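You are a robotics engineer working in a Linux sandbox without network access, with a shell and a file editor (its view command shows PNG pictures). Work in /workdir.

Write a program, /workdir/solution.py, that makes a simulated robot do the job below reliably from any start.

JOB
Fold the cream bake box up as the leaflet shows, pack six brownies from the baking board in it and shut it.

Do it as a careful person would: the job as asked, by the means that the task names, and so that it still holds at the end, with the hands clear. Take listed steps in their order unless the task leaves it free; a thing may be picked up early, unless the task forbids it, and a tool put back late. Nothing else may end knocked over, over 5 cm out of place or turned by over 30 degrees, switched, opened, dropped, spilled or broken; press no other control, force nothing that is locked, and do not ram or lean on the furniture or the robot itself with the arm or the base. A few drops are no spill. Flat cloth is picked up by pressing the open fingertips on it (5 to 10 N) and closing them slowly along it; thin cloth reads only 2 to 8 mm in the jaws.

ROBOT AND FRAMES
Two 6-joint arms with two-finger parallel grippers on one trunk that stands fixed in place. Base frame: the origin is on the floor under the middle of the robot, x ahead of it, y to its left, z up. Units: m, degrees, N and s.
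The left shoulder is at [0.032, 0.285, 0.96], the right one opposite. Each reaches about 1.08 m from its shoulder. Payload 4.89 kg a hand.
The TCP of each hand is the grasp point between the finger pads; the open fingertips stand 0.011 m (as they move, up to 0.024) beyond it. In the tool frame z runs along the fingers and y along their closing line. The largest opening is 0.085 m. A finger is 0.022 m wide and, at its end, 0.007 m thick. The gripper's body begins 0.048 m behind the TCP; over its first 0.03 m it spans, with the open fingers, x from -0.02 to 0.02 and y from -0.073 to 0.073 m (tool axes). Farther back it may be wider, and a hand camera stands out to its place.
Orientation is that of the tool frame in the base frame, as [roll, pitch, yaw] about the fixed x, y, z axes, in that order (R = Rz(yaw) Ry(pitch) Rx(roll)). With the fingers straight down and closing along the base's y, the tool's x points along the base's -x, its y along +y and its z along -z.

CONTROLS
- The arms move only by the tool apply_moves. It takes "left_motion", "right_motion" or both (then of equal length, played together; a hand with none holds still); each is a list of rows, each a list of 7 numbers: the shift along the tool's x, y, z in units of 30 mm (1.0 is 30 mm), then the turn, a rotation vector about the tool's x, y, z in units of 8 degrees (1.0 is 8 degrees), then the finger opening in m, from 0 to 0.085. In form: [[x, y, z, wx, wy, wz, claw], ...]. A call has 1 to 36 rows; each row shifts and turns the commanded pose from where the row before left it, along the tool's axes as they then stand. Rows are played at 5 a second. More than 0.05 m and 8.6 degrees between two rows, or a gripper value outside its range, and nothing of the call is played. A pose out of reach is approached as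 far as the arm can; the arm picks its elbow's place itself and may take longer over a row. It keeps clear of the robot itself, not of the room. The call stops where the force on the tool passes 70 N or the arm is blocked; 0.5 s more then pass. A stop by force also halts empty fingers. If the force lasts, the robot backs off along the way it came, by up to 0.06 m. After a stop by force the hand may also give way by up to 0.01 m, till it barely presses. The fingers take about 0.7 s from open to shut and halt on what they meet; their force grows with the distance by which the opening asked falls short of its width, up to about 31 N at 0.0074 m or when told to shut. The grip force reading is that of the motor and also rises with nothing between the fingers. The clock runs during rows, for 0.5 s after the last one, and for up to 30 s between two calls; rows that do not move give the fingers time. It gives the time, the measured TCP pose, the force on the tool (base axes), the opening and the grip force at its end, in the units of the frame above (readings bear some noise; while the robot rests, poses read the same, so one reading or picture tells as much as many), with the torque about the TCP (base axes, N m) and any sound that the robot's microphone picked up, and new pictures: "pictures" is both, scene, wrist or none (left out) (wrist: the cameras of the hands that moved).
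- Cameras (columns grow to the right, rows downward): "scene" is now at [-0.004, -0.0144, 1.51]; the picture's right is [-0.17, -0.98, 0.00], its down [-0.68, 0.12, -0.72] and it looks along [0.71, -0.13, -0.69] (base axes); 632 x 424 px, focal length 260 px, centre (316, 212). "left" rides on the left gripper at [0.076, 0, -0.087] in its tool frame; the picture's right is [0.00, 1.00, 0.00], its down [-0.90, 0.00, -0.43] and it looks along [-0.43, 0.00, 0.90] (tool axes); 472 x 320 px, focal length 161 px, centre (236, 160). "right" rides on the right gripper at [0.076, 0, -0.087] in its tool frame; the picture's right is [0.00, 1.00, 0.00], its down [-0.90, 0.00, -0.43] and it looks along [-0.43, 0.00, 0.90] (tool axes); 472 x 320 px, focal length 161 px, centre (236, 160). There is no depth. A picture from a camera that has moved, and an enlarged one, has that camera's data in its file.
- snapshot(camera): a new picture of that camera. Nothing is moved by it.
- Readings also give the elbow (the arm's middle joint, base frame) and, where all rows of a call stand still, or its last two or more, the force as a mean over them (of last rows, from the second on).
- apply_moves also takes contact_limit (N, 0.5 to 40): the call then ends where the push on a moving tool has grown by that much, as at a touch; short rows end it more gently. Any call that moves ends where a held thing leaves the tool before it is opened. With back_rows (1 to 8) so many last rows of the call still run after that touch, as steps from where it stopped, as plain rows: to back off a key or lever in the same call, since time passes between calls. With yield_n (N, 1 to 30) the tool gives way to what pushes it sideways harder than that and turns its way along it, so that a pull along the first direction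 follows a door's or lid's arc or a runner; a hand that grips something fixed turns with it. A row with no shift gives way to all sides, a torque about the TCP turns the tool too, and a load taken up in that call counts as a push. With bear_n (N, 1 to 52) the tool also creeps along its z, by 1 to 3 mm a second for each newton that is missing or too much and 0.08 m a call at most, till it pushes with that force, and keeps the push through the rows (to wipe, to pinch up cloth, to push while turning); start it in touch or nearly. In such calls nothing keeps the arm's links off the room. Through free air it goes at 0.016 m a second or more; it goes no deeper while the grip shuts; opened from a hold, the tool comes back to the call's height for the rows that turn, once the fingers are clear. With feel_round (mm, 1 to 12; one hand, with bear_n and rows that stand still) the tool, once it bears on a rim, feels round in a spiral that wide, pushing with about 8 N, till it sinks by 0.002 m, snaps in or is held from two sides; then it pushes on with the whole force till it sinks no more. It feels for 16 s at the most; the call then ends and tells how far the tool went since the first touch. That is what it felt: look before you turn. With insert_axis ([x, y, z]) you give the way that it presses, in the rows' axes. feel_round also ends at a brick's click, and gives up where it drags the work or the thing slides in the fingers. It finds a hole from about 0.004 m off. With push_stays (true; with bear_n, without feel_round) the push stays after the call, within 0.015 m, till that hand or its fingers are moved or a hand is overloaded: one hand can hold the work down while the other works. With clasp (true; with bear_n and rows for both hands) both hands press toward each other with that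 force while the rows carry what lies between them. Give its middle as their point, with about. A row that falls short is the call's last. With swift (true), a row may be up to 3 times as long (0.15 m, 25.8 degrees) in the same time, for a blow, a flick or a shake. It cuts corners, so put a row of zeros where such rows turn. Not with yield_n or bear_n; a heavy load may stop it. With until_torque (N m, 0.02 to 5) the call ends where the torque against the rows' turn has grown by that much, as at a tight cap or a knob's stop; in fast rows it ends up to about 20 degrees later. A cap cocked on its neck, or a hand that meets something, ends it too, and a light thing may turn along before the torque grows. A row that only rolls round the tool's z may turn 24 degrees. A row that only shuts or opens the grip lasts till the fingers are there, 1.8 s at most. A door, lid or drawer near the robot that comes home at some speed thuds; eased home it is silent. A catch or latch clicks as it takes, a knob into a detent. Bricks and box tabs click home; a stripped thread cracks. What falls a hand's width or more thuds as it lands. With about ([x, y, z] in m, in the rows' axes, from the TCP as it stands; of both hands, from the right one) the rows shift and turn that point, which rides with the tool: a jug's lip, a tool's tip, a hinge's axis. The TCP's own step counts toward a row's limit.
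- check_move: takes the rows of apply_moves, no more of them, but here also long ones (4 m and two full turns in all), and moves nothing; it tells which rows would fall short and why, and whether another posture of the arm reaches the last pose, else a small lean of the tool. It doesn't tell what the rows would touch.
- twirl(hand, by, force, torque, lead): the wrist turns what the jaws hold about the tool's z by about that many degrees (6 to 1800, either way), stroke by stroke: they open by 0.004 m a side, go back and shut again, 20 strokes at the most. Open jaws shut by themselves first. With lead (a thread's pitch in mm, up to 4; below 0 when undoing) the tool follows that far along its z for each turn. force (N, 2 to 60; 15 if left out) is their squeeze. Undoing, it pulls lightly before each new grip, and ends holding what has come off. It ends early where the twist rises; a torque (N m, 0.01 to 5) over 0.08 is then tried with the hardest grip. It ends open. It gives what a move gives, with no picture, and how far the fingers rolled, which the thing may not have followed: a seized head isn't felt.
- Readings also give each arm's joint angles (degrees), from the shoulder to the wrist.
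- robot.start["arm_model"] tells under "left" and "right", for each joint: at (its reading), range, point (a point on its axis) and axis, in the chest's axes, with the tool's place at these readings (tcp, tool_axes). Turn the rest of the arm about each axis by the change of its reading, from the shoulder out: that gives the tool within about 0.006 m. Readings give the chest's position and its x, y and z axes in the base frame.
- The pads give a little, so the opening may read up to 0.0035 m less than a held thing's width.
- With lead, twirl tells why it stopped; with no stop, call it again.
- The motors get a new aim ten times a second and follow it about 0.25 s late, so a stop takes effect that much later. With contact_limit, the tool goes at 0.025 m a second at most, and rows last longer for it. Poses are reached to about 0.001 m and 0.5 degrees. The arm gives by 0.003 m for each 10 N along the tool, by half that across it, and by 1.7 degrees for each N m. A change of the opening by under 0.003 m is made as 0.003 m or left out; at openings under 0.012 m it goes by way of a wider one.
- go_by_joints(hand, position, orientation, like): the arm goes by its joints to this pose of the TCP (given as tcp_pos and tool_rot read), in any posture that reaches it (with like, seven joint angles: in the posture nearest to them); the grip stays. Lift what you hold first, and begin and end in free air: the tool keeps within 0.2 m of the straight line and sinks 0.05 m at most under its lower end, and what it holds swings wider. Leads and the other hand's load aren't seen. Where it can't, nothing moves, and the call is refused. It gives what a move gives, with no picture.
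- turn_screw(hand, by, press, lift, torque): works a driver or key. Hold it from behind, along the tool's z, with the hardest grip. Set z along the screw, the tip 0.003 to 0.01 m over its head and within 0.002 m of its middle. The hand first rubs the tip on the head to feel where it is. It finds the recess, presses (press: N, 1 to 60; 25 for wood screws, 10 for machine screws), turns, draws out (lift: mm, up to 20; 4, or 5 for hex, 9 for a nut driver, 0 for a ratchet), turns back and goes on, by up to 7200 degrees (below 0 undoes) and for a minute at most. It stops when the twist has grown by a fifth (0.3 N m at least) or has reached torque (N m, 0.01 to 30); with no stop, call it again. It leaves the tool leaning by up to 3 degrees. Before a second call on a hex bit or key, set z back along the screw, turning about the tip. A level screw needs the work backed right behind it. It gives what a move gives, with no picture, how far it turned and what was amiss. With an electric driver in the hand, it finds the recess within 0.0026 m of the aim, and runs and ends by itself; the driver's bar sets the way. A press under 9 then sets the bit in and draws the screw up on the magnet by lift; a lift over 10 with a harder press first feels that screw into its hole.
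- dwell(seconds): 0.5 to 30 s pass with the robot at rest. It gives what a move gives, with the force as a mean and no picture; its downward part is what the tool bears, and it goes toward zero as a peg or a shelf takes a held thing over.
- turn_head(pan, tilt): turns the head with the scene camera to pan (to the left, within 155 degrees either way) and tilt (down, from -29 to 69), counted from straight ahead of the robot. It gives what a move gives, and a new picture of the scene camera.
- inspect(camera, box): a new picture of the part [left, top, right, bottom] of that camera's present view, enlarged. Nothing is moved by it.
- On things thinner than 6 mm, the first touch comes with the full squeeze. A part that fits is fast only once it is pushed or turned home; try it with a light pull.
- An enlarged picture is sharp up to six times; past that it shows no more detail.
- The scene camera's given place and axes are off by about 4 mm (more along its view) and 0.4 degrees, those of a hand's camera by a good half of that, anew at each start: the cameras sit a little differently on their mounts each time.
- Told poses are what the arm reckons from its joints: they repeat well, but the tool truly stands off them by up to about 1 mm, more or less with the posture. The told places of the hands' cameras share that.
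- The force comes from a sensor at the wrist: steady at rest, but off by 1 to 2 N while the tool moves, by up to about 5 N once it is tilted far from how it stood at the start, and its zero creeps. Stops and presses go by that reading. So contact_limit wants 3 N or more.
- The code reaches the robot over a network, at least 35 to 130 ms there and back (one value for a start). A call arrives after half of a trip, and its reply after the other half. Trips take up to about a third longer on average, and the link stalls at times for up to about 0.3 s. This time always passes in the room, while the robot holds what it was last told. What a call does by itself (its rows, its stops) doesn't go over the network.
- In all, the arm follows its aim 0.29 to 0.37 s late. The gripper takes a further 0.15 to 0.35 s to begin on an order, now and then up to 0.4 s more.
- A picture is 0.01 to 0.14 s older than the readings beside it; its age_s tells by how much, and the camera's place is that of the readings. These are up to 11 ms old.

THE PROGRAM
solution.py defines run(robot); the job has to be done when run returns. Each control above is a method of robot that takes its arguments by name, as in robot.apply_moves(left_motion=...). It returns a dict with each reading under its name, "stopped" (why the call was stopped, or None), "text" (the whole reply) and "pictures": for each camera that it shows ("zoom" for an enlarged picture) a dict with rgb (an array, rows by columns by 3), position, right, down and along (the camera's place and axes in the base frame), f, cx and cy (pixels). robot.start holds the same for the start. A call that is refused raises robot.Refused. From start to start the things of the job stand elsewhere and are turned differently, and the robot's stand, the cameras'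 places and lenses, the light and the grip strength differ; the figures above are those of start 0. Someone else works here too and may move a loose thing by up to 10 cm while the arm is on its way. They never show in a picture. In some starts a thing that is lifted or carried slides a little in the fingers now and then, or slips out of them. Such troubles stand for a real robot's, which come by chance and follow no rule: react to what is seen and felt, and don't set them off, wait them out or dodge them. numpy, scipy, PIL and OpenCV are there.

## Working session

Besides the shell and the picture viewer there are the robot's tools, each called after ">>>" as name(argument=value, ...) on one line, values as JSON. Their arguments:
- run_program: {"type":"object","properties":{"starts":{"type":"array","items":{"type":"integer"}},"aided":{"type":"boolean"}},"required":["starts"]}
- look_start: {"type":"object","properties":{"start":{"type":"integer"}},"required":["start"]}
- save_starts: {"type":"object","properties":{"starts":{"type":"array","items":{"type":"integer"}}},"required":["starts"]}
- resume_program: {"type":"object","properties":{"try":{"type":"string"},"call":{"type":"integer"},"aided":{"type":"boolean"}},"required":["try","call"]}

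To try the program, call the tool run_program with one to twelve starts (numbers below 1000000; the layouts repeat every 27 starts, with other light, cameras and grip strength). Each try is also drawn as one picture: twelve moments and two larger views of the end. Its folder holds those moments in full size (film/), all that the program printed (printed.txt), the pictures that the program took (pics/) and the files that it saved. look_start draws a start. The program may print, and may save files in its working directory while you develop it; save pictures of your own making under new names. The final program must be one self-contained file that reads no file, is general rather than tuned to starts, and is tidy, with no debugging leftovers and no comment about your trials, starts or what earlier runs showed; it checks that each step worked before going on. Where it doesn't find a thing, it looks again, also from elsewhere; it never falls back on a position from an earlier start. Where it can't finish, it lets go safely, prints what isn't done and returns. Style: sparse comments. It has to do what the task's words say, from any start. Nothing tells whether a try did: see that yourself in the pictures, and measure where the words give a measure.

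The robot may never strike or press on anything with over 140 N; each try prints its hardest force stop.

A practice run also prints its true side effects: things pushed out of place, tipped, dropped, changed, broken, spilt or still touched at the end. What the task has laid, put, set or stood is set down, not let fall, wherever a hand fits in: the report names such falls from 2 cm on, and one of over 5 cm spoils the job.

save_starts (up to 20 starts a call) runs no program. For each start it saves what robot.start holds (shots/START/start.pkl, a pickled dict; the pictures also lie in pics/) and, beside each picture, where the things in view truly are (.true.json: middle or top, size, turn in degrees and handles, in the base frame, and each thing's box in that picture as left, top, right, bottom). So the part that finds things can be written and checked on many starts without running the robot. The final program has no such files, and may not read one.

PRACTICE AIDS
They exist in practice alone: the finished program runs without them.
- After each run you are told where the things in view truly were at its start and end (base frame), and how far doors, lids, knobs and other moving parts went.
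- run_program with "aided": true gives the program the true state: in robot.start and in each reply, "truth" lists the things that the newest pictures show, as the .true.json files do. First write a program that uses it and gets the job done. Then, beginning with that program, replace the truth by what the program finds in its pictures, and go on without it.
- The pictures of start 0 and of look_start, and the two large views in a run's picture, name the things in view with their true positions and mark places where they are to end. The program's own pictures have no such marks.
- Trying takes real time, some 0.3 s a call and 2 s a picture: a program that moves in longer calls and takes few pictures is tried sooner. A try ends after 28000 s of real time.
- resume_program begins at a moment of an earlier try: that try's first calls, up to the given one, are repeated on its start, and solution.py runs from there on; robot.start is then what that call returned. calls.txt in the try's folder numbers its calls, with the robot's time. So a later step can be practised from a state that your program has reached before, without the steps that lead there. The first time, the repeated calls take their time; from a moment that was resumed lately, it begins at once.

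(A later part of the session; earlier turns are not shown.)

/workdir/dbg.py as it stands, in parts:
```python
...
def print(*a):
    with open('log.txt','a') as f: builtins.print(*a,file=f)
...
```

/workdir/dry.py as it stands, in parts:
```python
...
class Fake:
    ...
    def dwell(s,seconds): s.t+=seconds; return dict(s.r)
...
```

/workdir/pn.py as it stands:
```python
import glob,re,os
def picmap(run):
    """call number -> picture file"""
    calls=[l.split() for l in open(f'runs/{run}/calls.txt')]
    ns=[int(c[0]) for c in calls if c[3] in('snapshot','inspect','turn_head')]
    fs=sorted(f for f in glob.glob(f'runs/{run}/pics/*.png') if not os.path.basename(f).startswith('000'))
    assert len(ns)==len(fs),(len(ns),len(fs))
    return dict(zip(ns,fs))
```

>>> run_program(starts=[124,125,126,127,128,129,130,131,132,133,134,135])

```text
start 124: the program ran to its end; ended at 896 s after 474 calls; force stops 0; side effects: none; picture: runs/068_start124/film.png
truly, at the start (base frame, m): cream bake box middle [0.862, 0.22, 0.741], turned 22.0 degrees; brownie middle [0.799, -0.146, 0.761], turned 159.0 degrees; cream bake box inside top [0.862, 0.222, 0.743], turned 22.0 degrees; brownie middle [0.843, -0.249, 0.761], turned 161.0 degrees; brownie middle [0.871, -0.171, 0.761], turned 161.0 degrees; brownie middle [0.898, -0.092, 0.761], turned 161.0 degrees; brownie middle [0.772, -0.224, 0.761], turned 164.0 degrees; brownie middle [0.826, -0.067, 0.761], turned 156.0 degrees; cream bake box left side middle [0.759, 0.178, 0.741], turned to 0.0 degrees (shut 90.0, open 0.0); cream bake box left back ear middle [0.715, 0.286, 0.741], turned to 0.0 degrees (shut 90.0, open 0.0); cream bake box left front ear middle [0.803, 0.069, 0.741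], turned to -0.0 degrees (shut 90.0, open 0.0); cream bake box left lid wing middle [0.68, 0.397, 0.741], turned to 0.0 degrees (shut 90.0, open 0.0); cream bake box back wall middle [0.818, 0.329, 0.741], turned to -0.0 degrees (shut 90.0, open 0.0); cream bake box front wall middle [0.907, 0.112, 0.741], turned to -0.0 degrees (shut 90.0, open 0.0); cream bake box lid middle [0.776, 0.433, 0.741], turned to 0.0 degrees (shut 90.0, open 0.0); cream bake box wall top middle [0.918, 0.085, 0.741], turned to -0.0 degrees (shut 90.0, open 0.0)
truly, at the end (base frame, m): cream bake box middle [0.748, 0.1, 0.741], turned 92.0 degrees
truly, parts that move: cream bake box left side turns from 90 (shut) to 0 (open) degrees: 0 at the start, 0 to 152.5 on the way, 89.9 at the end; cream bake box left back ear turns from 90 (shut) to 0 (open) degrees: 0 at the start, -50 to 90 on the way, 90 at the end; cream bake box left front ear turns from 90 (shut) to 0 (open) degrees: -0 at the start, -50 to 90 on the way, 89.6 at the end; cream bake box left lid wing turns from 90 (shut) to 0 (open) degrees: 0 at the start, 0 to 90.7 on the way, 88 at the end; cream bake box back wall turns from 90 (shut) to 0 (open) degrees: -0 at the start, -0.2 to 90.5 on the way, 90.5 at the end; cream bake box front wall turns from 90 (shut) to 0 (open) degrees: -0 at the start, -0 to 90.5 on the way, 89.5 at the end; cream bake box lid turns from 90 (shut) to 0 (open) degrees: 0 at the start, -0.8 to 91.7 on the way, 91.7 at the end; cream bake box wall top turns from 90 (shut) to 0 (open) degrees: -0 at the start, -0 to 92.8 on the way, 92.7 at the end
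The box is folded, packed with six brownies and shut.

start 125: the program ran to its end; ended at 948 s after 492 calls; force stops 0; side effects: none; picture: runs/068_start125/film.png
truly, at the start (base frame, m): cream bake box middle [0.821, 0.234, 0.741], turned 14.0 degrees; brownie middle [0.858, -0.097, 0.761], turned 113.0 degrees; cream bake box inside top [0.821, 0.236, 0.743], turned 14.0 degrees; brownie middle [0.965, -0.131, 0.761], turned 115.0 degrees; brownie middle [0.89, -0.166, 0.761], turned 115.0 degrees; brownie middle [0.814, -0.2, 0.761], turned 115.0 degrees; brownie middle [0.933, -0.062, 0.761], turned 110.0 degrees; brownie middle [0.782, -0.131, 0.761], turned 118.0 degrees; cream bake box left back ear middle [0.685, 0.321, 0.741], turned to 0.0 degrees (shut 90.0, open 0.0); cream bake box left lid wing middle [0.667, 0.436, 0.741], turned to 0.0 degrees (shut 90.0, open 0.0); cream bake box back wall middle [0.793, 0.348, 0.741], turned to -0.0 degrees (shut 90.0, open 0.0); cream bake box left side middle [0.712, 0.208, 0.741], turned to 0.0 degrees (shut 90.0, open 0.0); cream bake box lid middle [0.767, 0.457, 0.741], turned to -0.0 degrees (shut 90.0, open 0.0); cream bake box lid flap middle [0.742, 0.561, 0.741], turned to 0.0 degrees (shut 90.0, open 0.0); cream bake box right back ear middle [0.902, 0.374, 0.741], turned to 0.0 degrees (shut 90.0, open 0.0); cream bake box right lid wing middle [0.865, 0.484, 0.741], turned to 0.0 degrees (shut 90.0, open 0.0)
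truly, at the end (base frame, m): cream bake box middle [0.794, 0.077, 0.741], turned 91.0 degrees
truly, parts that move: cream bake box left back ear turns from 90 (shut) to 0 (open) degrees: 0 at the start, -47.1 to 90 on the way, 90 at the end; cream bake box left lid wing turns from 90 (shut) to 0 (open) degrees: 0 at the start, 0 to 87.9 on the way, 87.9 at the end; cream bake box back wall turns from 90 (shut) to 0 (open) degrees: -0 at the start, -0.1 to 90.5 on the way, 90.5 at the end; cream bake box left side turns from 90 (shut) to 0 (open) degrees: 0 at the start, 0 to 151.8 on the way, 89.5 at the end; cream bake box lid turns from 90 (shut) to 0 (open) degrees: -0 at the start, -0.9 to 91.7 on the way, 91.7 at the end; cream bake box lid flap turns from 90 (shut) to 0 (open) degrees: 0 at the start, 0 to 147.2 on the way, 89 at the end; cream bake box right back ear turns from 90 (shut) to 0 (open) degrees: 0 at the start, -45.9 to 89.5 on the way, 89.4 at the end; cream bake box right lid wing turns from 90 (shut) to 0 (open) degrees: 0 at the start, 0 to 95.5 on the way, 88 at the end
The box is folded, packed with six brownies and shut.

start 126: the program ran to its end; ended at 882 s after 482 calls; force stops 0; side effects: none; picture: runs/068_start126/film.png
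truly, at the start (base frame, m): cream bake box middle [0.849, 0.12, 0.741], turned 19.0 degrees; brownie middle [0.743, -0.136, 0.761], turned 66.0 degrees; cream bake box inside top [0.848, 0.121, 0.743], turned 19.0 degrees; brownie middle [0.891, -0.21, 0.761], turned 59.0 degrees; brownie middle [0.857, -0.278, 0.761], turned 63.0 degrees; brownie middle [0.709, -0.204, 0.761], turned 63.0 degrees; brownie middle [0.817, -0.173, 0.761], turned 61.0 degrees; brownie middle [0.783, -0.241, 0.761], turned 63.0 degrees; baking board middle [0.8, -0.207, 0.745], turned 63.0 degrees; cream bake box left back ear middle [0.705, 0.194, 0.741], turned to 0.0 degrees (shut 90.0, open 0.0); cream bake box left side middle [0.743, 0.083, 0.741], turned to 0.0 degrees (shut 90.0, open 0.0); cream bake box left lid wing middle [0.677, 0.306, 0.741], turned to 0.0 degrees (shut 90.0, open 0.0); cream bake box left front ear middle [0.781, -0.028, 0.741], turned to -0.0 degrees (shut 90.0, open 0.0); cream bake box back wall middle [0.811, 0.231, 0.741], turned to -0.0 degrees (shut 90.0, open 0.0); cream bake box lid middle [0.774, 0.337, 0.741], turned to 0.0 degrees (shut 90.0, open 0.0); cream bake box inner wall middle [0.906, -0.045, 0.741], turned to 0.0 degrees (shut 90.0, open 0.0)
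truly, at the end (base frame, m): cream bake box middle [0.747, 0.042, 0.741], turned 90.0 degrees
truly, parts that move: cream bake box left back ear turns from 90 (shut) to 0 (open) degrees: 0 at the start, -45.4 to 90 on the way, 90 at the end; cream bake box left side turns from 90 (shut) to 0 (open) degrees: 0 at the start, 0 to 151.3 on the way, 89.9 at the end; cream bake box left lid wing turns from 90 (shut) to 0 (open) degrees: 0 at the start, 0 to 93.6 on the way, 88 at the end; cream bake box left front ear turns from 90 (shut) to 0 (open) degrees: -0 at the start, -45.5 to 90.2 on the way, 89.6 at the end; cream bake box back wall turns from 90 (shut) to 0 (open) degrees: -0 at the start, -0.1 to 90.5 on the way, 90.5 at the end; cream bake box lid turns from 90 (shut) to 0 (open) degrees: 0 at the start, -0.8 to 91.7 on the way, 91.7 at the end; cream bake box inner wall turns from 90 (shut) to 0 (open) degrees: 0 at the start, 0 to 101.6 on the way, 84.9 at the end; cream bake box lid flap turns from 90 (shut) to 0 (open) degrees: 0 at the start, 0 to 148.5 on the way, 88.7 at the end
packing: the brownie is not where it was; trying again
packing: the brownie is not where it was; trying again
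The box is folded, packed with six brownies and shut.

start 127: the program ran to its end; ended at 863 s after 447 calls; force stops 0; side effects: none; picture: runs/068_start127/film.png
truly, at the start (base frame, m): cream bake box middle [0.783, 0.102, 0.741], turned -32.0 degrees; brownie middle [0.882, -0.22, 0.761], turned -15.0 degrees; cream bake box inside top [0.784, 0.104, 0.743], turned -32.0 degrees; brownie middle [0.81, -0.196, 0.761], turned -19.0 degrees; brownie middle [0.83, -0.378, 0.761], turned -23.0 degrees; brownie middle [0.784, -0.275, 0.761], turned -18.0 degrees; brownie middle [0.856, -0.299, 0.761], turned -21.0 degrees; brownie middle [0.758, -0.353, 0.761], turned -19.0 degrees; baking board middle [0.82, -0.287, 0.745], turned -19.0 degrees; cream bake box left front ear middle [0.626, 0.063, 0.741], turned to -0.0 degrees (shut 90.0, open 0.0); cream bake box left side middle [0.688, 0.162, 0.741], turned to 0.0 degrees (shut 90.0, open 0.0); cream bake box left back ear middle [0.75, 0.261, 0.741], turned to 0.0 degrees (shut 90.0, open 0.0); cream bake box front wall middle [0.721, 0.003, 0.741], turned to -0.0 degrees (shut 90.0, open 0.0); cream bake box wall top middle [0.705, -0.021, 0.741], turned to -0.0 degrees (shut 90.0, open 0.0); cream bake box inner wall middle [0.69, -0.045, 0.741], turned to 0.0 degrees (shut 90.0, open 0.0)
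truly, at the end (base frame, m): 
truly, parts that move: cream bake box left front ear turns from 90 (shut) to 0 (open) degrees: -0 at the start, -53.1 to 90 on the way, 89.6 at the end; cream bake box left side turns from 90 (shut) to 0 (open) degrees: 0 at the start, 0 to 153.4 on the way, 89.8 at the end; cream bake box left back ear turns from 90 (shut) to 0 (open) degrees: 0 at the start, -53 to 90 on the way, 90 at the end; cream bake box front wall turns from 90 (shut) to 0 (open) degrees: -0 at the start, -0.1 to 90.5 on the way, 89.5 at the end; cream bake box wall top turns from 90 (shut) to 0 (open) degrees: -0 at the start, -0 to 97.3 on the way, 94.5 at the end; cream bake box inner wall turns from 90 (shut) to 0 (open) degrees: 0 at the start, 0 to 100.3 on the way, 84.7 at the end; cream bake box lid turns from 90 (shut) to 0 (open) degrees: 0 at the start, -0.8 to 91.7 on the way, 91.7 at the end; cream bake box right lid wing turns from 90 (shut) to 0 (open) degrees: 0 at the start, 0 to 92.8 on the way, 88 at the end
The box is folded, packed with six brownies and shut.

start 128: the program ran to its end; ended at 895 s after 453 calls; force stops 0; side effects: none; picture: runs/068_start128/film.png
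truly, at the start (base frame, m): cream bake box middle [0.795, 0.206, 0.741], turned -11.0 degrees; brownie middle [0.856, -0.061, 0.761], turned -45.0 degrees; cream bake box inside top [0.796, 0.207, 0.743], turned -11.0 degrees; brownie middle [0.798, -0.12, 0.761], turned -44.0 degrees; brownie middle [0.852, -0.173, 0.761], turned -47.0 degrees; brownie middle [0.794, -0.233, 0.761], turned -49.0 degrees; brownie middle [0.91, -0.114, 0.761], turned -42.0 degrees; brownie middle [0.74, -0.179, 0.761], turned -45.0 degrees; cream bake box left side middle [0.685, 0.228, 0.741], turned to 0.0 degrees (shut 90.0, open 0.0); cream bake box left front ear middle [0.663, 0.112, 0.741], turned to -0.0 degrees (shut 90.0, open 0.0); cream bake box left back ear middle [0.708, 0.342, 0.741], turned to 0.0 degrees (shut 90.0, open 0.0); baking board middle [0.825, -0.147, 0.745], turned -45.0 degrees; cream bake box front wall middle [0.772, 0.091, 0.741], turned to -0.0 degrees (shut 90.0, open 0.0); cream bake box wall top middle [0.767, 0.062, 0.741], turned to -0.0 degrees (shut 90.0, open 0.0); cream bake box inner wall middle [0.761, 0.034, 0.741], turned to 0.0 degrees (shut 90.0, open 0.0)
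truly, at the end (base frame, m): 
truly, parts that move: cream bake box left side turns from 90 (shut) to 0 (open) degrees: 0 at the start, 0 to 151.3 on the way, 89.9 at the end; cream bake box left front ear turns from 90 (shut) to 0 (open) degrees: -0 at the start, -45.7 to 92.3 on the way, 89.6 at the end; cream bake box left back ear turns from 90 (shut) to 0 (open) degrees: 0 at the start, -45.6 to 89.8 on the way, 89.8 at the end; cream bake box front wall turns from 90 (shut) to 0 (open) degrees: -0 at the start, -0.1 to 90.6 on the way, 89.4 at the end; cream bake box wall top turns from 90 (shut) to 0 (open) degrees: -0 at the start, -0 to 91.2 on the way, 91.1 at the end; cream bake box inner wall turns from 90 (shut) to 0 (open) degrees: 0 at the start, 0 to 99.3 on the way, 88.1 at the end; cream bake box left lid wing turns from 90 (shut) to 0 (open) degrees: 0 at the start, 0 to 92.3 on the way, 88 at the end; cream bake box lid flap turns from 90 (shut) to 0 (open) degrees: 0 at the start, 0 to 148.4 on the way, 89.6 at the end
The box is folded, packed with six brownies and shut.

start 129: the program ran to its end; ended at 869 s after 469 calls; force stops 0; side effects: none; picture: runs/068_start129/film.png
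truly, at the start (base frame, m): cream bake box middle [0.841, 0.202, 0.741], turned 15.0 degrees; brownie middle [0.831, -0.245, 0.761], turned -87.0 degrees; cream bake box inside top [0.84, 0.203, 0.743], turned 15.0 degrees; brownie middle [0.748, -0.252, 0.761], turned -90.0 degrees; brownie middle [0.913, -0.238, 0.761], turned -82.0 degrees; brownie middle [0.742, -0.176, 0.761], turned -85.0 degrees; brownie middle [0.907, -0.162, 0.761], turned -85.0 degrees; brownie middle [0.824, -0.169, 0.761], turned -85.0 degrees; cream bake box left back ear middle [0.703, 0.286, 0.741], turned to 0.0 degrees (shut 90.0, open 0.0); cream bake box left side middle [0.733, 0.173, 0.741], turned to 0.0 degrees (shut 90.0, open 0.0); cream bake box left lid wing middle [0.682, 0.4, 0.741], turned to 0.0 degrees (shut 90.0, open 0.0); cream bake box back wall middle [0.811, 0.315, 0.741], turned to -0.0 degrees (shut 90.0, open 0.0); cream bake box lid middle [0.782, 0.423, 0.741], turned to 0.0 degrees (shut 90.0, open 0.0); baking board middle [0.828, -0.207, 0.745], turned -85.0 degrees; cream bake box left front ear middle [0.763, 0.059, 0.741], turned to -0.0 degrees (shut 90.0, open 0.0); cream bake box right back ear middle [0.919, 0.343, 0.741], turned to 0.0 degrees (shut 90.0, open 0.0)
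truly, at the end (base frame, m): cream bake box middle [0.745, 0.04, 0.741], turned 90.0 degrees
truly, parts that move: cream bake box left back ear turns from 90 (shut) to 0 (open) degrees: 0 at the start, -42.6 to 90 on the way, 90 at the end; cream bake box left side turns from 90 (shut) to 0 (open) degrees: 0 at the start, 0 to 150.6 on the way, 89.9 at the end; cream bake box left lid wing turns from 90 (shut) to 0 (open) degrees: 0 at the start, 0 to 89 on the way, 87.9 at the end; cream bake box back wall turns from 90 (shut) to 0 (open) degrees: -0 at the start, -0.1 to 90.5 on the way, 90.5 at the end; cream bake box lid turns from 90 (shut) to 0 (open) degrees: 0 at the start, -0.7 to 91.7 on the way, 91.7 at the end; cream bake box left front ear turns from 90 (shut) to 0 (open) degrees: -0 at the start, -42.7 to 91.4 on the way, 89.6 at the end; cream bake box right back ear turns from 90 (shut) to 0 (open) degrees: 0 at the start, -53.3 to 89.2 on the way, 89.2 at the end; cream bake box lid flap turns from 90 (shut) to 0 (open) degrees: 0 at the start, 0 to 149.1 on the way, 89.5 at the end
packing: the brownie is not where it was; trying again
The box is folded, packed with six brownies and shut.

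start 130: the program ran to its end; ended at 878 s after 450 calls; force stops 0; side effects: none; picture: runs/068_start130/film.png
truly, at the start (base frame, m): cream bake box middle [0.864, 0.19, 0.741], turned 8.0 degrees; brownie middle [0.753, -0.312, 0.761], turned 162.0 degrees; cream bake box inside top [0.863, 0.192, 0.743], turned 8.0 degrees; brownie middle [0.882, -0.184, 0.761], turned 159.0 degrees; brownie middle [0.782, -0.234, 0.761], turned 157.0 degrees; brownie middle [0.853, -0.261, 0.761], turned 159.0 degrees; brownie middle [0.824, -0.339, 0.761], turned 159.0 degrees; brownie middle [0.811, -0.157, 0.761], turned 155.0 degrees; cream bake box left back ear middle [0.737, 0.291, 0.741], turned to 0.0 degrees (shut 90.0, open 0.0); cream bake box left side middle [0.752, 0.175, 0.741], turned to 0.0 degrees (shut 90.0, open 0.0); cream bake box left lid wing middle [0.732, 0.407, 0.741], turned to 0.0 degrees (shut 90.0, open 0.0); cream bake box left front ear middle [0.768, 0.059, 0.741], turned to -0.0 degrees (shut 90.0, open 0.0); cream bake box back wall middle [0.848, 0.306, 0.741], turned to -0.0 degrees (shut 90.0, open 0.0); baking board middle [0.818, -0.248, 0.745], turned 159.0 degrees; cream bake box lid middle [0.833, 0.417, 0.741], turned to 0.0 degrees (shut 90.0, open 0.0); cream bake box front wall middle [0.879, 0.074, 0.741], turned to -0.0 degrees (shut 90.0, open 0.0)
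truly, at the end (base frame, m): cream bake box middle [0.795, 0.041, 0.741], turned 90.0 degrees
truly, parts that move: cream bake box left back ear turns from 90 (shut) to 0 (open) degrees: 0 at the start, -41.7 to 90.2 on the way, 90 at the end; cream bake box left side turns from 90 (shut) to 0 (open) degrees: 0 at the start, 0 to 150.3 on the way, 89.9 at the end; cream bake box left lid wing turns from 90 (shut) to 0 (open) degrees: 0 at the start, 0 to 93.1 on the way, 88 at the end; cream bake box left front ear turns from 90 (shut) to 0 (open) degrees: -0 at the start, -41.7 to 92.2 on the way, 89.6 at the end; cream bake box back wall turns from 90 (shut) to 0 (open) degrees: -0 at the start, -0.1 to 90.5 on the way, 90.5 at the end; cream bake box lid turns from 90 (shut) to 0 (open) degrees: 0 at the start, -0.9 to 91.7 on the way, 91.7 at the end; cream bake box front wall turns from 90 (shut) to 0 (open) degrees: -0 at the start, -0.2 to 90.6 on the way, 89.5 at the end; cream bake box lid flap turns from 90 (shut) to 0 (open) degrees: 0 at the start, 0 to 150.3 on the way, 89.1 at the end
The box is folded, packed with six brownies and shut.

start 131: the program ran to its end; ended at 875 s after 449 calls; force stops 0; side effects: none; picture: runs/068_start131/film.png
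truly, at the start (base frame, m): cream bake box middle [0.838, 0.167, 0.741], turned 7.0 degrees; brownie middle [0.911, -0.211, 0.761], turned 145.0 degrees; cream bake box inside top [0.837, 0.169, 0.743], turned 7.0 degrees; brownie middle [0.849, -0.167, 0.761], turned 140.0 degrees; brownie middle [0.801, -0.235, 0.761], turned 143.0 degrees; brownie middle [0.754, -0.303, 0.761], turned 148.0 degrees; brownie middle [0.864, -0.279, 0.761], turned 145.0 degrees; brownie middle [0.816, -0.347, 0.761], turned 145.0 degrees; cream bake box left side middle [0.726, 0.153, 0.741], turned to 0.0 degrees (shut 90.0, open 0.0); cream bake box left front ear middle [0.741, 0.037, 0.741], turned to -0.0 degrees (shut 90.0, open 0.0); cream bake box left back ear middle [0.712, 0.269, 0.741], turned to 0.0 degrees (shut 90.0, open 0.0); cream bake box front wall middle [0.852, 0.051, 0.741], turned to -0.0 degrees (shut 90.0, open 0.0); cream bake box left lid wing middle [0.707, 0.385, 0.741], turned to 0.0 degrees (shut 90.0, open 0.0); cream bake box wall top middle [0.856, 0.022, 0.741], turned to -0.0 degrees (shut 90.0, open 0.0); cream bake box back wall middle [0.823, 0.284, 0.741], turned to -0.0 degrees (shut 90.0, open 0.0); cream bake box inner wall middle [0.86, -0.006, 0.741], turned to 0.0 degrees (shut 90.0, open 0.0)
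truly, at the end (base frame, m): cream bake box middle [0.745, 0.038, 0.741], turned 90.0 degrees
truly, parts that move: cream bake box left side turns from 90 (shut) to 0 (open) degrees: 0 at the start, 0 to 150.3 on the way, 89.8 at the end; cream bake box left front ear turns from 90 (shut) to 0 (open) degrees: -0 at the start, -41.5 to 90 on the way, 89.6 at the end; cream bake box left back ear turns from 90 (shut) to 0 (open) degrees: 0 at the start, -41.5 to 89.8 on the way, 89.8 at the end; cream bake box front wall turns from 90 (shut) to 0 (open) degrees: -0 at the start, -0.1 to 90.5 on the way, 89.4 at the end; cream bake box left lid wing turns from 90 (shut) to 0 (open) degrees: 0 at the start, 0 to 92.6 on the way, 87.9 at the end; cream bake box wall top turns from 90 (shut) to 0 (open) degrees: -0 at the start, -0 to 91.4 on the way, 91.4 at the end; cream bake box back wall turns from 90 (shut) to 0 (open) degrees: -0 at the start, -0.1 to 90.3 on the way, 90.3 at the end; cream bake box inner wall turns from 90 (shut) to 0 (open) degrees: 0 at the start, 0 to 110.9 on the way, 87.8 at the end
The box is folded, packed with six brownies and shut.

start 132: the program ran to its end; ended at 887 s after 448 calls; force stops 0; side effects: none; picture: runs/068_start132/film.png
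truly, at the start (base frame, m): cream bake box middle [0.845, 0.084, 0.741], turned -10.0 degrees; brownie middle [0.834, -0.331, 0.761], turned -24.0 degrees; cream bake box inside top [0.845, 0.086, 0.743], turned -10.0 degrees; brownie middle [0.869, -0.255, 0.761], turned -25.0 degrees; brownie middle [0.904, -0.362, 0.761], turned -27.0 degrees; brownie middle [0.8, -0.406, 0.761], turned -25.0 degrees; brownie middle [0.869, -0.438, 0.761], turned -29.0 degrees; brownie middle [0.938, -0.287, 0.761], turned -21.0 degrees; cream bake box left front ear middle [0.715, -0.013, 0.741], turned to -0.0 degrees (shut 90.0, open 0.0); cream bake box left side middle [0.734, 0.103, 0.741], turned to 0.0 degrees (shut 90.0, open 0.0); cream bake box left back ear middle [0.754, 0.218, 0.741], turned to 0.0 degrees (shut 90.0, open 0.0); cream bake box front wall middle [0.825, -0.032, 0.741], turned to -0.0 degrees (shut 90.0, open 0.0); cream bake box wall top middle [0.821, -0.06, 0.741], turned to -0.0 degrees (shut 90.0, open 0.0); cream bake box inner wall middle [0.816, -0.088, 0.741], turned to 0.0 degrees (shut 90.0, open 0.0); cream bake box back wall middle [0.864, 0.2, 0.741], turned to -0.0 degrees (shut 90.0, open 0.0)
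truly, at the end (base frame, m): 
truly, parts that move: cream bake box left front ear turns from 90 (shut) to 0 (open) degrees: -0 at the start, -40.3 to 91.5 on the way, 89.6 at the end; cream bake box left side turns from 90 (shut) to 0 (open) degrees: 0 at the start, 0 to 149.9 on the way, 89.9 at the end; cream bake box left back ear turns from 90 (shut) to 0 (open) degrees: 0 at the start, -40.2 to 89.8 on the way, 89.8 at the end; cream bake box front wall turns from 90 (shut) to 0 (open) degrees: -0 at the start, -0.1 to 90.6 on the way, 89.4 at the end; cream bake box wall top turns from 90 (shut) to 0 (open) degrees: -0 at the start, -0 to 92.3 on the way, 91.1 at the end; cream bake box inner wall turns from 90 (shut) to 0 (open) degrees: 0 at the start, 0 to 101.9 on the way, 88.1 at the end; cream bake box back wall turns from 90 (shut) to 0 (open) degrees: -0 at the start, -0.3 to 90.3 on the way, 90.3 at the end; cream bake box lid turns from 90 (shut) to 0 (open) degrees: 0 at the start, -0.7 to 91.7 on the way, 91.7 at the end
The box is folded, packed with six brownies and shut.

start 133: the program ran to its end; ended at 880 s after 468 calls; force stops 0; side effects: none; picture: runs/068_start133/film.png
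truly, at the start (base frame, m): cream bake box middle [0.807, 0.108, 0.741], turned 15.0 degrees; brownie middle [0.867, -0.229, 0.761], turned -23.0 degrees; cream bake box inside top [0.807, 0.11, 0.743], turned 15.0 degrees; brownie middle [0.834, -0.306, 0.761], turned -23.0 degrees; brownie middle [0.904, -0.335, 0.761], turned -28.0 degrees; brownie middle [0.937, -0.259, 0.761], turned -25.0 degrees; brownie middle [0.899, -0.153, 0.761], turned -23.0 degrees; brownie middle [0.969, -0.182, 0.761], turned -20.0 degrees; cream bake box left back ear middle [0.668, 0.191, 0.741], turned to 0.0 degrees (shut 90.0, open 0.0); cream bake box left side middle [0.699, 0.079, 0.741], turned to 0.0 degrees (shut 90.0, open 0.0); cream bake box left lid wing middle [0.647, 0.306, 0.741], turned to 0.0 degrees (shut 90.0, open 0.0); cream bake box back wall middle [0.776, 0.221, 0.741], turned to -0.0 degrees (shut 90.0, open 0.0); cream bake box left front ear middle [0.73, -0.035, 0.741], turned to -0.0 degrees (shut 90.0, open 0.0); cream bake box lid middle [0.746, 0.329, 0.741], turned to 0.0 degrees (shut 90.0, open 0.0)
truly, at the end (base frame, m): cream bake box middle [0.744, 0.039, 0.741], turned 90.0 degrees
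truly, parts that move: cream bake box left back ear turns from 90 (shut) to 0 (open) degrees: 0 at the start, -44.5 to 90 on the way, 90 at the end; cream bake box left side turns from 90 (shut) to 0 (open) degrees: 0 at the start, 0 to 151.1 on the way, 89.9 at the end; cream bake box left lid wing turns from 90 (shut) to 0 (open) degrees: 0 at the start, 0 to 89.5 on the way, 88 at the end; cream bake box back wall turns from 90 (shut) to 0 (open) degrees: -0 at the start, -0.8 to 90.5 on the way, 90.5 at the end; cream bake box left front ear turns from 90 (shut) to 0 (open) degrees: -0 at the start, -44.5 to 90 on the way, 89.6 at the end; cream bake box lid turns from 90 (shut) to 0 (open) degrees: 0 at the start, -0.7 to 91.7 on the way, 91.7 at the end; cream bake box lid flap turns from 90 (shut) to 0 (open) degrees: 0 at the start, 0 to 148.6 on the way, 88.9 at the end; cream bake box right lid wing turns from 90 (shut) to 0 (open) degrees: 0 at the start, 0 to 92.3 on the way, 87.9 at the end
packing: the brownie is not where it was; trying again
The box is folded, packed with six brownies and shut.

start 134: the program ran to its end; ended at 880 s after 447 calls; force stops 0; side effects: none; picture: runs/068_start134/film.png
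truly, at the start (base frame, m): cream bake box middle [0.813, 0.204, 0.741], turned 25.0 degrees; brownie middle [0.911, -0.138, 0.761], turned -94.0 degrees; cream bake box inside top [0.812, 0.206, 0.743], turned 25.0 degrees; brownie middle [0.921, -0.062, 0.761], turned -97.0 degrees; brownie middle [0.838, -0.052, 0.761], turned -97.0 degrees; brownie middle [0.756, -0.041, 0.761], turned -98.0 degrees; brownie middle [0.829, -0.127, 0.761], turned -99.0 degrees; brownie middle [0.746, -0.116, 0.761], turned -102.0 degrees; cream bake box left back ear middle [0.662, 0.263, 0.741], turned to 0.0 degrees (shut 90.0, open 0.0); cream bake box left side middle [0.711, 0.157, 0.741], turned to 0.0 degrees (shut 90.0, open 0.0); cream bake box left lid wing middle [0.622, 0.372, 0.741], turned to 0.0 degrees (shut 90.0, open 0.0); cream bake box back wall middle [0.763, 0.31, 0.741], turned to -0.0 degrees (shut 90.0, open 0.0); cream bake box left front ear middle [0.761, 0.05, 0.741], turned to -0.0 degrees (shut 90.0, open 0.0); cream bake box lid middle [0.716, 0.412, 0.741], turned to 0.0 degrees (shut 90.0, open 0.0); cream bake box front wall middle [0.862, 0.098, 0.741], turned to -0.0 degrees (shut 90.0, open 0.0); baking board middle [0.834, -0.089, 0.745], turned -97.0 degrees
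truly, at the end (base frame, m): cream bake box middle [0.745, 0.123, 0.741], turned 90.0 degrees
truly, parts that move: cream bake box left back ear turns from 90 (shut) to 0 (open) degrees: 0 at the start, -50.6 to 90.2 on the way, 90 at the end; cream bake box left side turns from 90 (shut) to 0 (open) degrees: 0 at the start, 0 to 152.7 on the way, 89.9 at the end; cream bake box left lid wing turns from 90 (shut) to 0 (open) degrees: 0 at the start, 0 to 94.9 on the way, 88 at the end; cream bake box back wall turns from 90 (shut) to 0 (open) degrees: -0 at the start, -0.2 to 38.2 on the way, 38.2 at the end; cream bake box left front ear turns from 90 (shut) to 0 (open) degrees: -0 at the start, -50.7 to 91.9 on the way, 89.6 at the end; cream bake box lid turns from 90 (shut) to 0 (open) degrees: 0 at the start, -0.9 to 91.7 on the way, 91.7 at the end; cream bake box front wall turns from 90 (shut) to 0 (open) degrees: -0 at the start, -0.1 to 90.6 on the way, 89.5 at the end; cream bake box lid flap turns from 90 (shut) to 0 (open) degrees: 0 at the start, 0 to 151 on the way, 90.1 at the end
The box is folded, packed with six brownies and shut.

start 135: the program ran to its end; ended at 870 s after 449 calls; force stops 0; side effects: none; picture: runs/068_start135/film.png
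truly, at the start (base frame, m): cream bake box middle [0.768, 0.037, 0.741], turned 31.0 degrees; brownie middle [0.967, -0.33, 0.761], turned -132.0 degrees; cream bake box inside top [0.767, 0.038, 0.743], turned 31.0 degrees; brownie middle [0.855, -0.33, 0.761], turned -134.0 degrees; brownie middle [0.845, -0.218, 0.761], turned -132.0 degrees; brownie middle [0.794, -0.274, 0.761], turned -137.0 degrees; brownie middle [0.906, -0.274, 0.761], turned -132.0 degrees; brownie middle [0.916, -0.386, 0.761], turned -129.0 degrees; cream bake box left back ear middle [0.612, 0.08, 0.741], turned to 0.0 degrees (shut 90.0, open 0.0); cream bake box left lid wing middle [0.562, 0.184, 0.741], turned to 0.0 degrees (shut 90.0, open 0.0); cream bake box left side middle [0.672, -0.021, 0.741], turned to 0.0 degrees (shut 90.0, open 0.0); cream bake box back wall middle [0.708, 0.138, 0.741], turned to -0.0 degrees (shut 90.0, open 0.0); cream bake box lid middle [0.651, 0.234, 0.741], turned to -0.0 degrees (shut 90.0, open 0.0); cream bake box left front ear middle [0.732, -0.122, 0.741], turned to -0.0 degrees (shut 90.0, open 0.0); cream bake box lid flap middle [0.596, 0.326, 0.741], turned to 0.0 degrees (shut 90.0, open 0.0); cream bake box right back ear middle [0.805, 0.194, 0.741], turned to 0.0 degrees (shut 90.0, open 0.0)
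truly, at the end (base frame, m): cream bake box middle [0.748, 0.038, 0.741], turned 92.0 degrees
truly, parts that move: cream bake box left back ear turns from 90 (shut) to 0 (open) degrees: 0 at the start, -55.1 to 90 on the way, 90 at the end; cream bake box left lid wing turns from 90 (shut) to 0 (open) degrees: 0 at the start, 0 to 88.7 on the way, 87.9 at the end; cream bake box left side turns from 90 (shut) to 0 (open) degrees: 0 at the start, 0 to 154 on the way, 89.6 at the end; cream bake box back wall turns from 90 (shut) to 0 (open) degrees: -0 at the start, -0.3 to 90.5 on the way, 90.5 at the end; cream bake box lid turns from 90 (shut) to 0 (open) degrees: -0 at the start, -0.9 to 91.7 on the way, 91.7 at the end; cream bake box left front ear turns from 90 (shut) to 0 (open) degrees: -0 at the start, -55.1 to 92.1 on the way, 89.6 at the end; cream bake box lid flap turns from 90 (shut) to 0 (open) degrees: 0 at the start, 0 to 147.6 on the way, 88.6 at the end; cream bake box right back ear turns from 90 (shut) to 0 (open) degrees: 0 at the start, -56.1 to 89.3 on the way, 89.3 at the end
The box is folded, packed with six brownies and shut.
```

View /workdir/runs/068_start134/film.png

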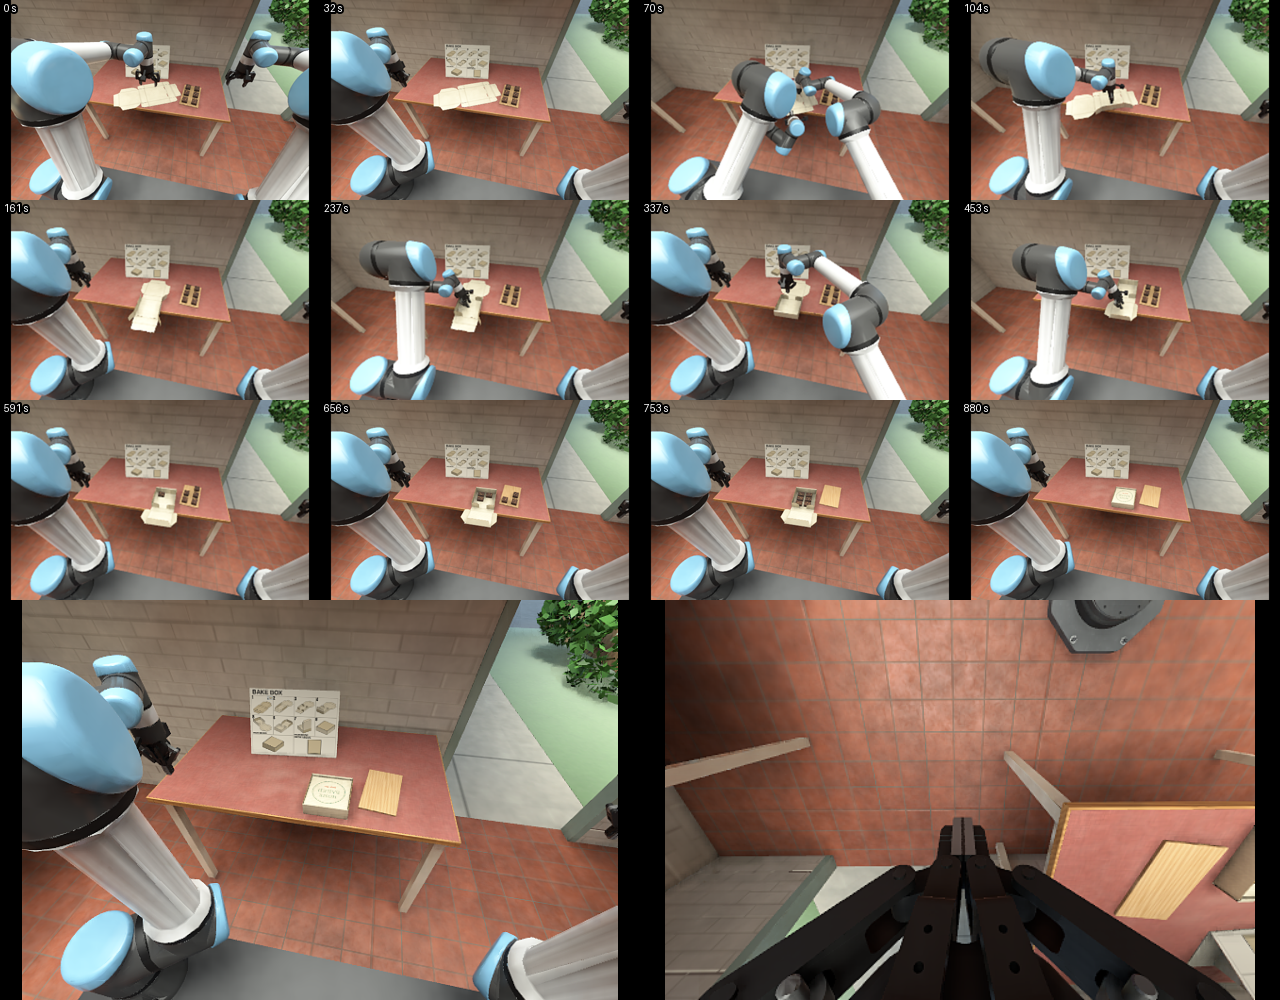

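```bash
cd /workdir; for s in 124 125 126 127 128 129 130 131 132 133 134 135; do echo $s $(ls runs/068_start$s/pics/*.png | tail -4 | xargs -n1 basename); done; cat mp.py
```

```text
124 498_zoom.png 513_right.png 515_zoom.png 518_zoom.png
125 516_zoom.png 532_right.png 534_zoom.png 536_zoom.png
126 503_zoom.png 507_zoom.png 522_right.png 524_zoom.png
127 470_zoom.png 474_zoom.png 489_right.png 491_zoom.png
128 479_zoom.png 494_right.png 496_zoom.png 499_zoom.png
129 491_zoom.png 507_right.png 509_zoom.png 511_zoom.png
130 473_zoom.png 488_right.png 490_zoom.png 493_zoom.png
131 472_zoom.png 487_right.png 489_zoom.png 492_zoom.png
132 469_zoom.png 473_zoom.png 488_right.png 490_zoom.png
133 489_zoom.png 492_zoom.png 508_right.png 510_zoom.png
134 468_zoom.png 472_zoom.png 487_right.png 489_zoom.png
135 471_zoom.png 474_zoom.png 490_right.png 492_zoom.png
import sys,cv2,numpy as np
from pn import picmap
def tile(run,ns,w=400,h=280):
    m=picmap(run); out=[]
    for n in ns:
        im=cv2.imread(m[n]); s=min(w/im.shape[1],h/im.shape[0]); im=cv2.resize(im,None,fx=s,fy=s,interpolation=cv2.INTER_AREA)
        t=np.zeros((h,w,3),np.uint8); t[:im.shape[0],:im.shape[1]]=im
        cv2.putText(t,f'{run[-3:]} #{n}',(5,18),0,.55,(0,255,255),2); out.append(t)
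    return out
if __name__=='__main__':
    cols=int(sys.argv[1]); ts=[]
    for a in sys.argv[2:]:
        run,ns=a.split(':'); ts+=tile(run,[int(x) for x in ns.split(',')])
    while len(ts)%cols: ts.append(ts[0]*0)
    cv2.imwrite('pics/mp.png',np.vstack([np.hstack(ts[i:i+cols]) for i in range(0,len(ts),cols)]))
```

```bash
cd /workdir && cat > ends.py <<'E'
import sys,glob,cv2,numpy as np
def tile(f,tag,w=320,h=230):
    im=cv2.imread(f); s=min(w/im.shape[1],h/im.shape[0]); im=cv2.resize(im,None,fx=s,fy=s,interpolation=cv2.INTER_AREA)
    t=np.zeros((h,w,3),np.uint8); t[:im.shape[0],:im.shape[1]]=im
    return cv2.putText(t,tag,(5,18),0,.55,(0,255,255),2)
ts=[tile(sorted(glob.glob(d+'/pics/*_zoom.png'))[-1],d[-3:]) for d in sorted(glob.glob(f'runs/{sys.argv[1]}_start*'))]
while len(ts)%4: ts.append(ts[0]*0)
cv2.imwrite('pics/ends.png',np.vstack([np.hstack(ts[i:i+4]) for i in range(0,len(ts),4)]))
E
python3 ends.py 068; python3 - <<'E'
import cv2,numpy as np
d='/workdir/runs/068_start134/pics/'
ims=[cv2.imread(d+n) for n in('468_zoom.png','472_zoom.png','487_right.png','489_zoom.png')]
ims=[cv2.resize(i,(int(i.shape[1]*400/i.shape[0]),400)) for i in ims]
a,b=np.hstack(ims[:2]),np.hstack(ims[2:]); w=max(a.shape[1],b.shape[1])
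cv2.imwrite('/workdir/pics/e134.png',np.vstack([np.pad(x,((0,0),(0,w-x.shape[1]),(0,0))) for x in(a,b)]))
E
```

```text
(no output)
```

View /workdir/pics/ends.png

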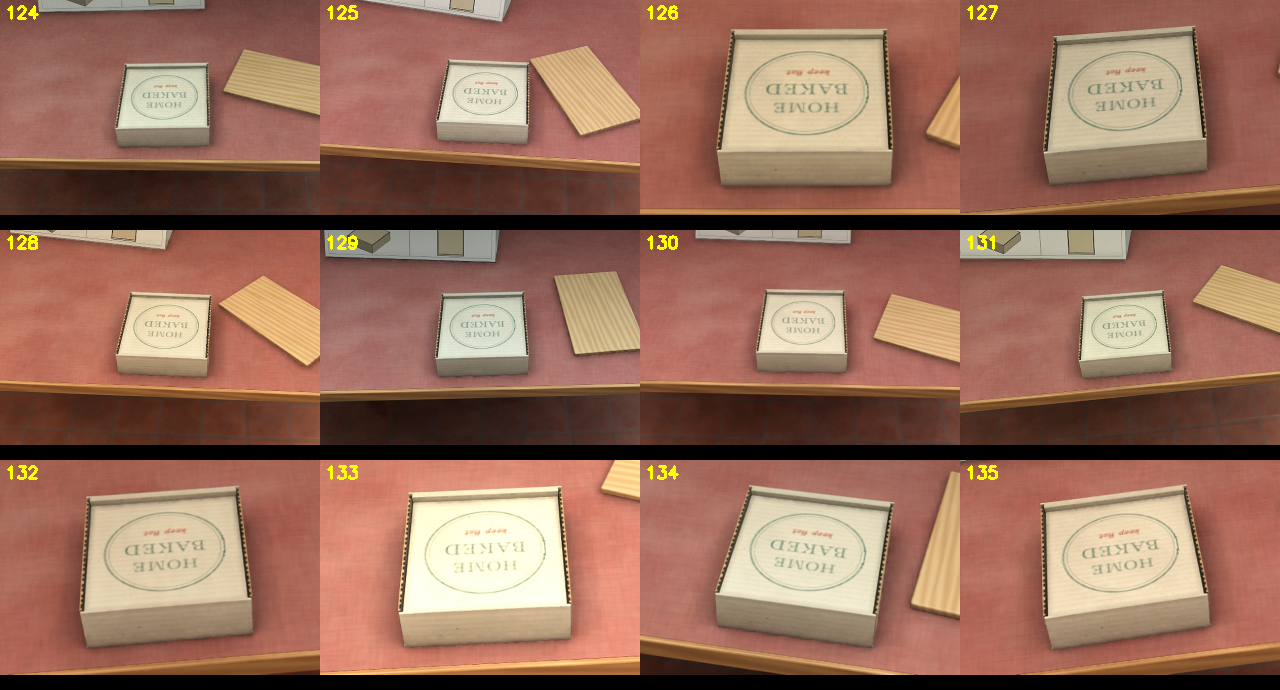

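View /workdir/pics/e134.png

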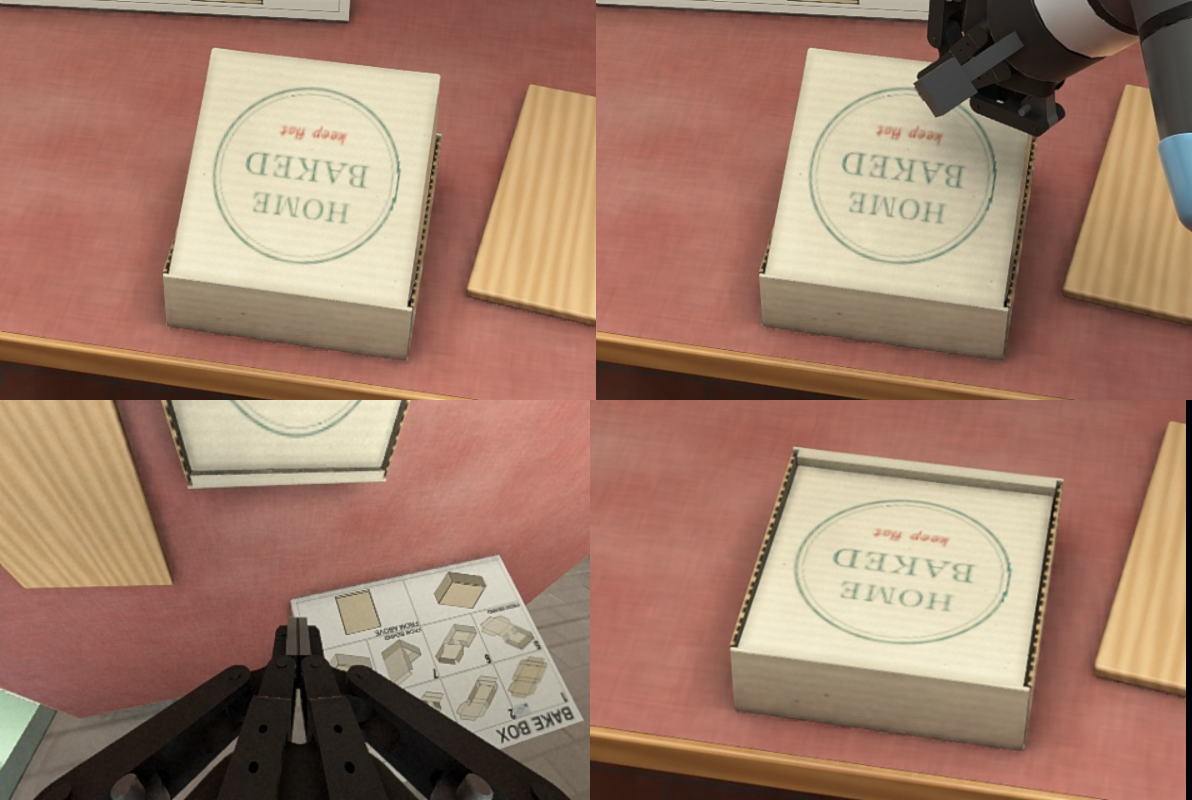

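```bash
cd /workdir && cat pn.py; tail -3 runs/068_start134/calls.txt; cat > six.py <<'E'
import sys,glob,cv2,numpy as np
from pn import picmap
ts=[]
for d in sorted(glob.glob(f'runs/{sys.argv[1]}_start*')):
    m=picmap(d[5:]); calls=[l.split() for l in open(d+'/calls.txt') if l.split() and l.split()[0].isdigit()]
    dw=[int(c[0]) for c in calls if c[-1]=='dwell']; last=dw[-2]
    n=min(k for k in m if k>last+4 and 'zoom' in m[k] and any(last<j<k and 'zoom' not in m[j] for j in m))
    im=cv2.imread(m[n]); h,w=im.shape[:2]; im=im[h//6:-h//6,w//6:-w//6]; s=min(320/im.shape[1],230/im.shape[0]); im=cv2.resize(im,None,fx=s,fy=s,interpolation=cv2.INTER_AREA)
    t=np.zeros((230,320,3),np.uint8); t[:im.shape[0],:im.shape[1]]=im; ts.append(cv2.putText(t,d[-3:],(5,18),0,.55,(0,255,255),2))
while len(ts)%4: ts.append(ts[0]*0)
cv2.imwrite('pics/six.png',np.vstack([np.hstack(ts[i:i+4]) for i in range(0,len(ts),4)]))
E
python3 six.py 068; cat > solution.py <<'E'
def run(robot):
    robot.dwell(seconds=10)
    for r in (robot.snapshot(camera='scene'), robot.inspect(camera='scene', box=[220, 140, 440, 300])):
        print([(t['name'][15:], t.get('now')) for t in r.get('truth', []) if t['name'].startswith('cream')])
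E
```

```text
import glob,re,os
def picmap(run):
    """call number -> picture file"""
    calls=[l.split() for l in open(f'runs/{run}/calls.txt')]
    ns=[int(c[0]) for c in calls if c[3] in('snapshot','inspect','turn_head')]
    fs=sorted(f for f in glob.glob(f'runs/{run}/pics/*.png') if not os.path.basename(f).startswith('000'))
    assert len(ns)==len(fs),(len(ns),len(fs))
    return dict(zip(ns,fs))
445 875.7 s snapshot
446 880.2 s apply_moves
447 880.3 s inspect
```

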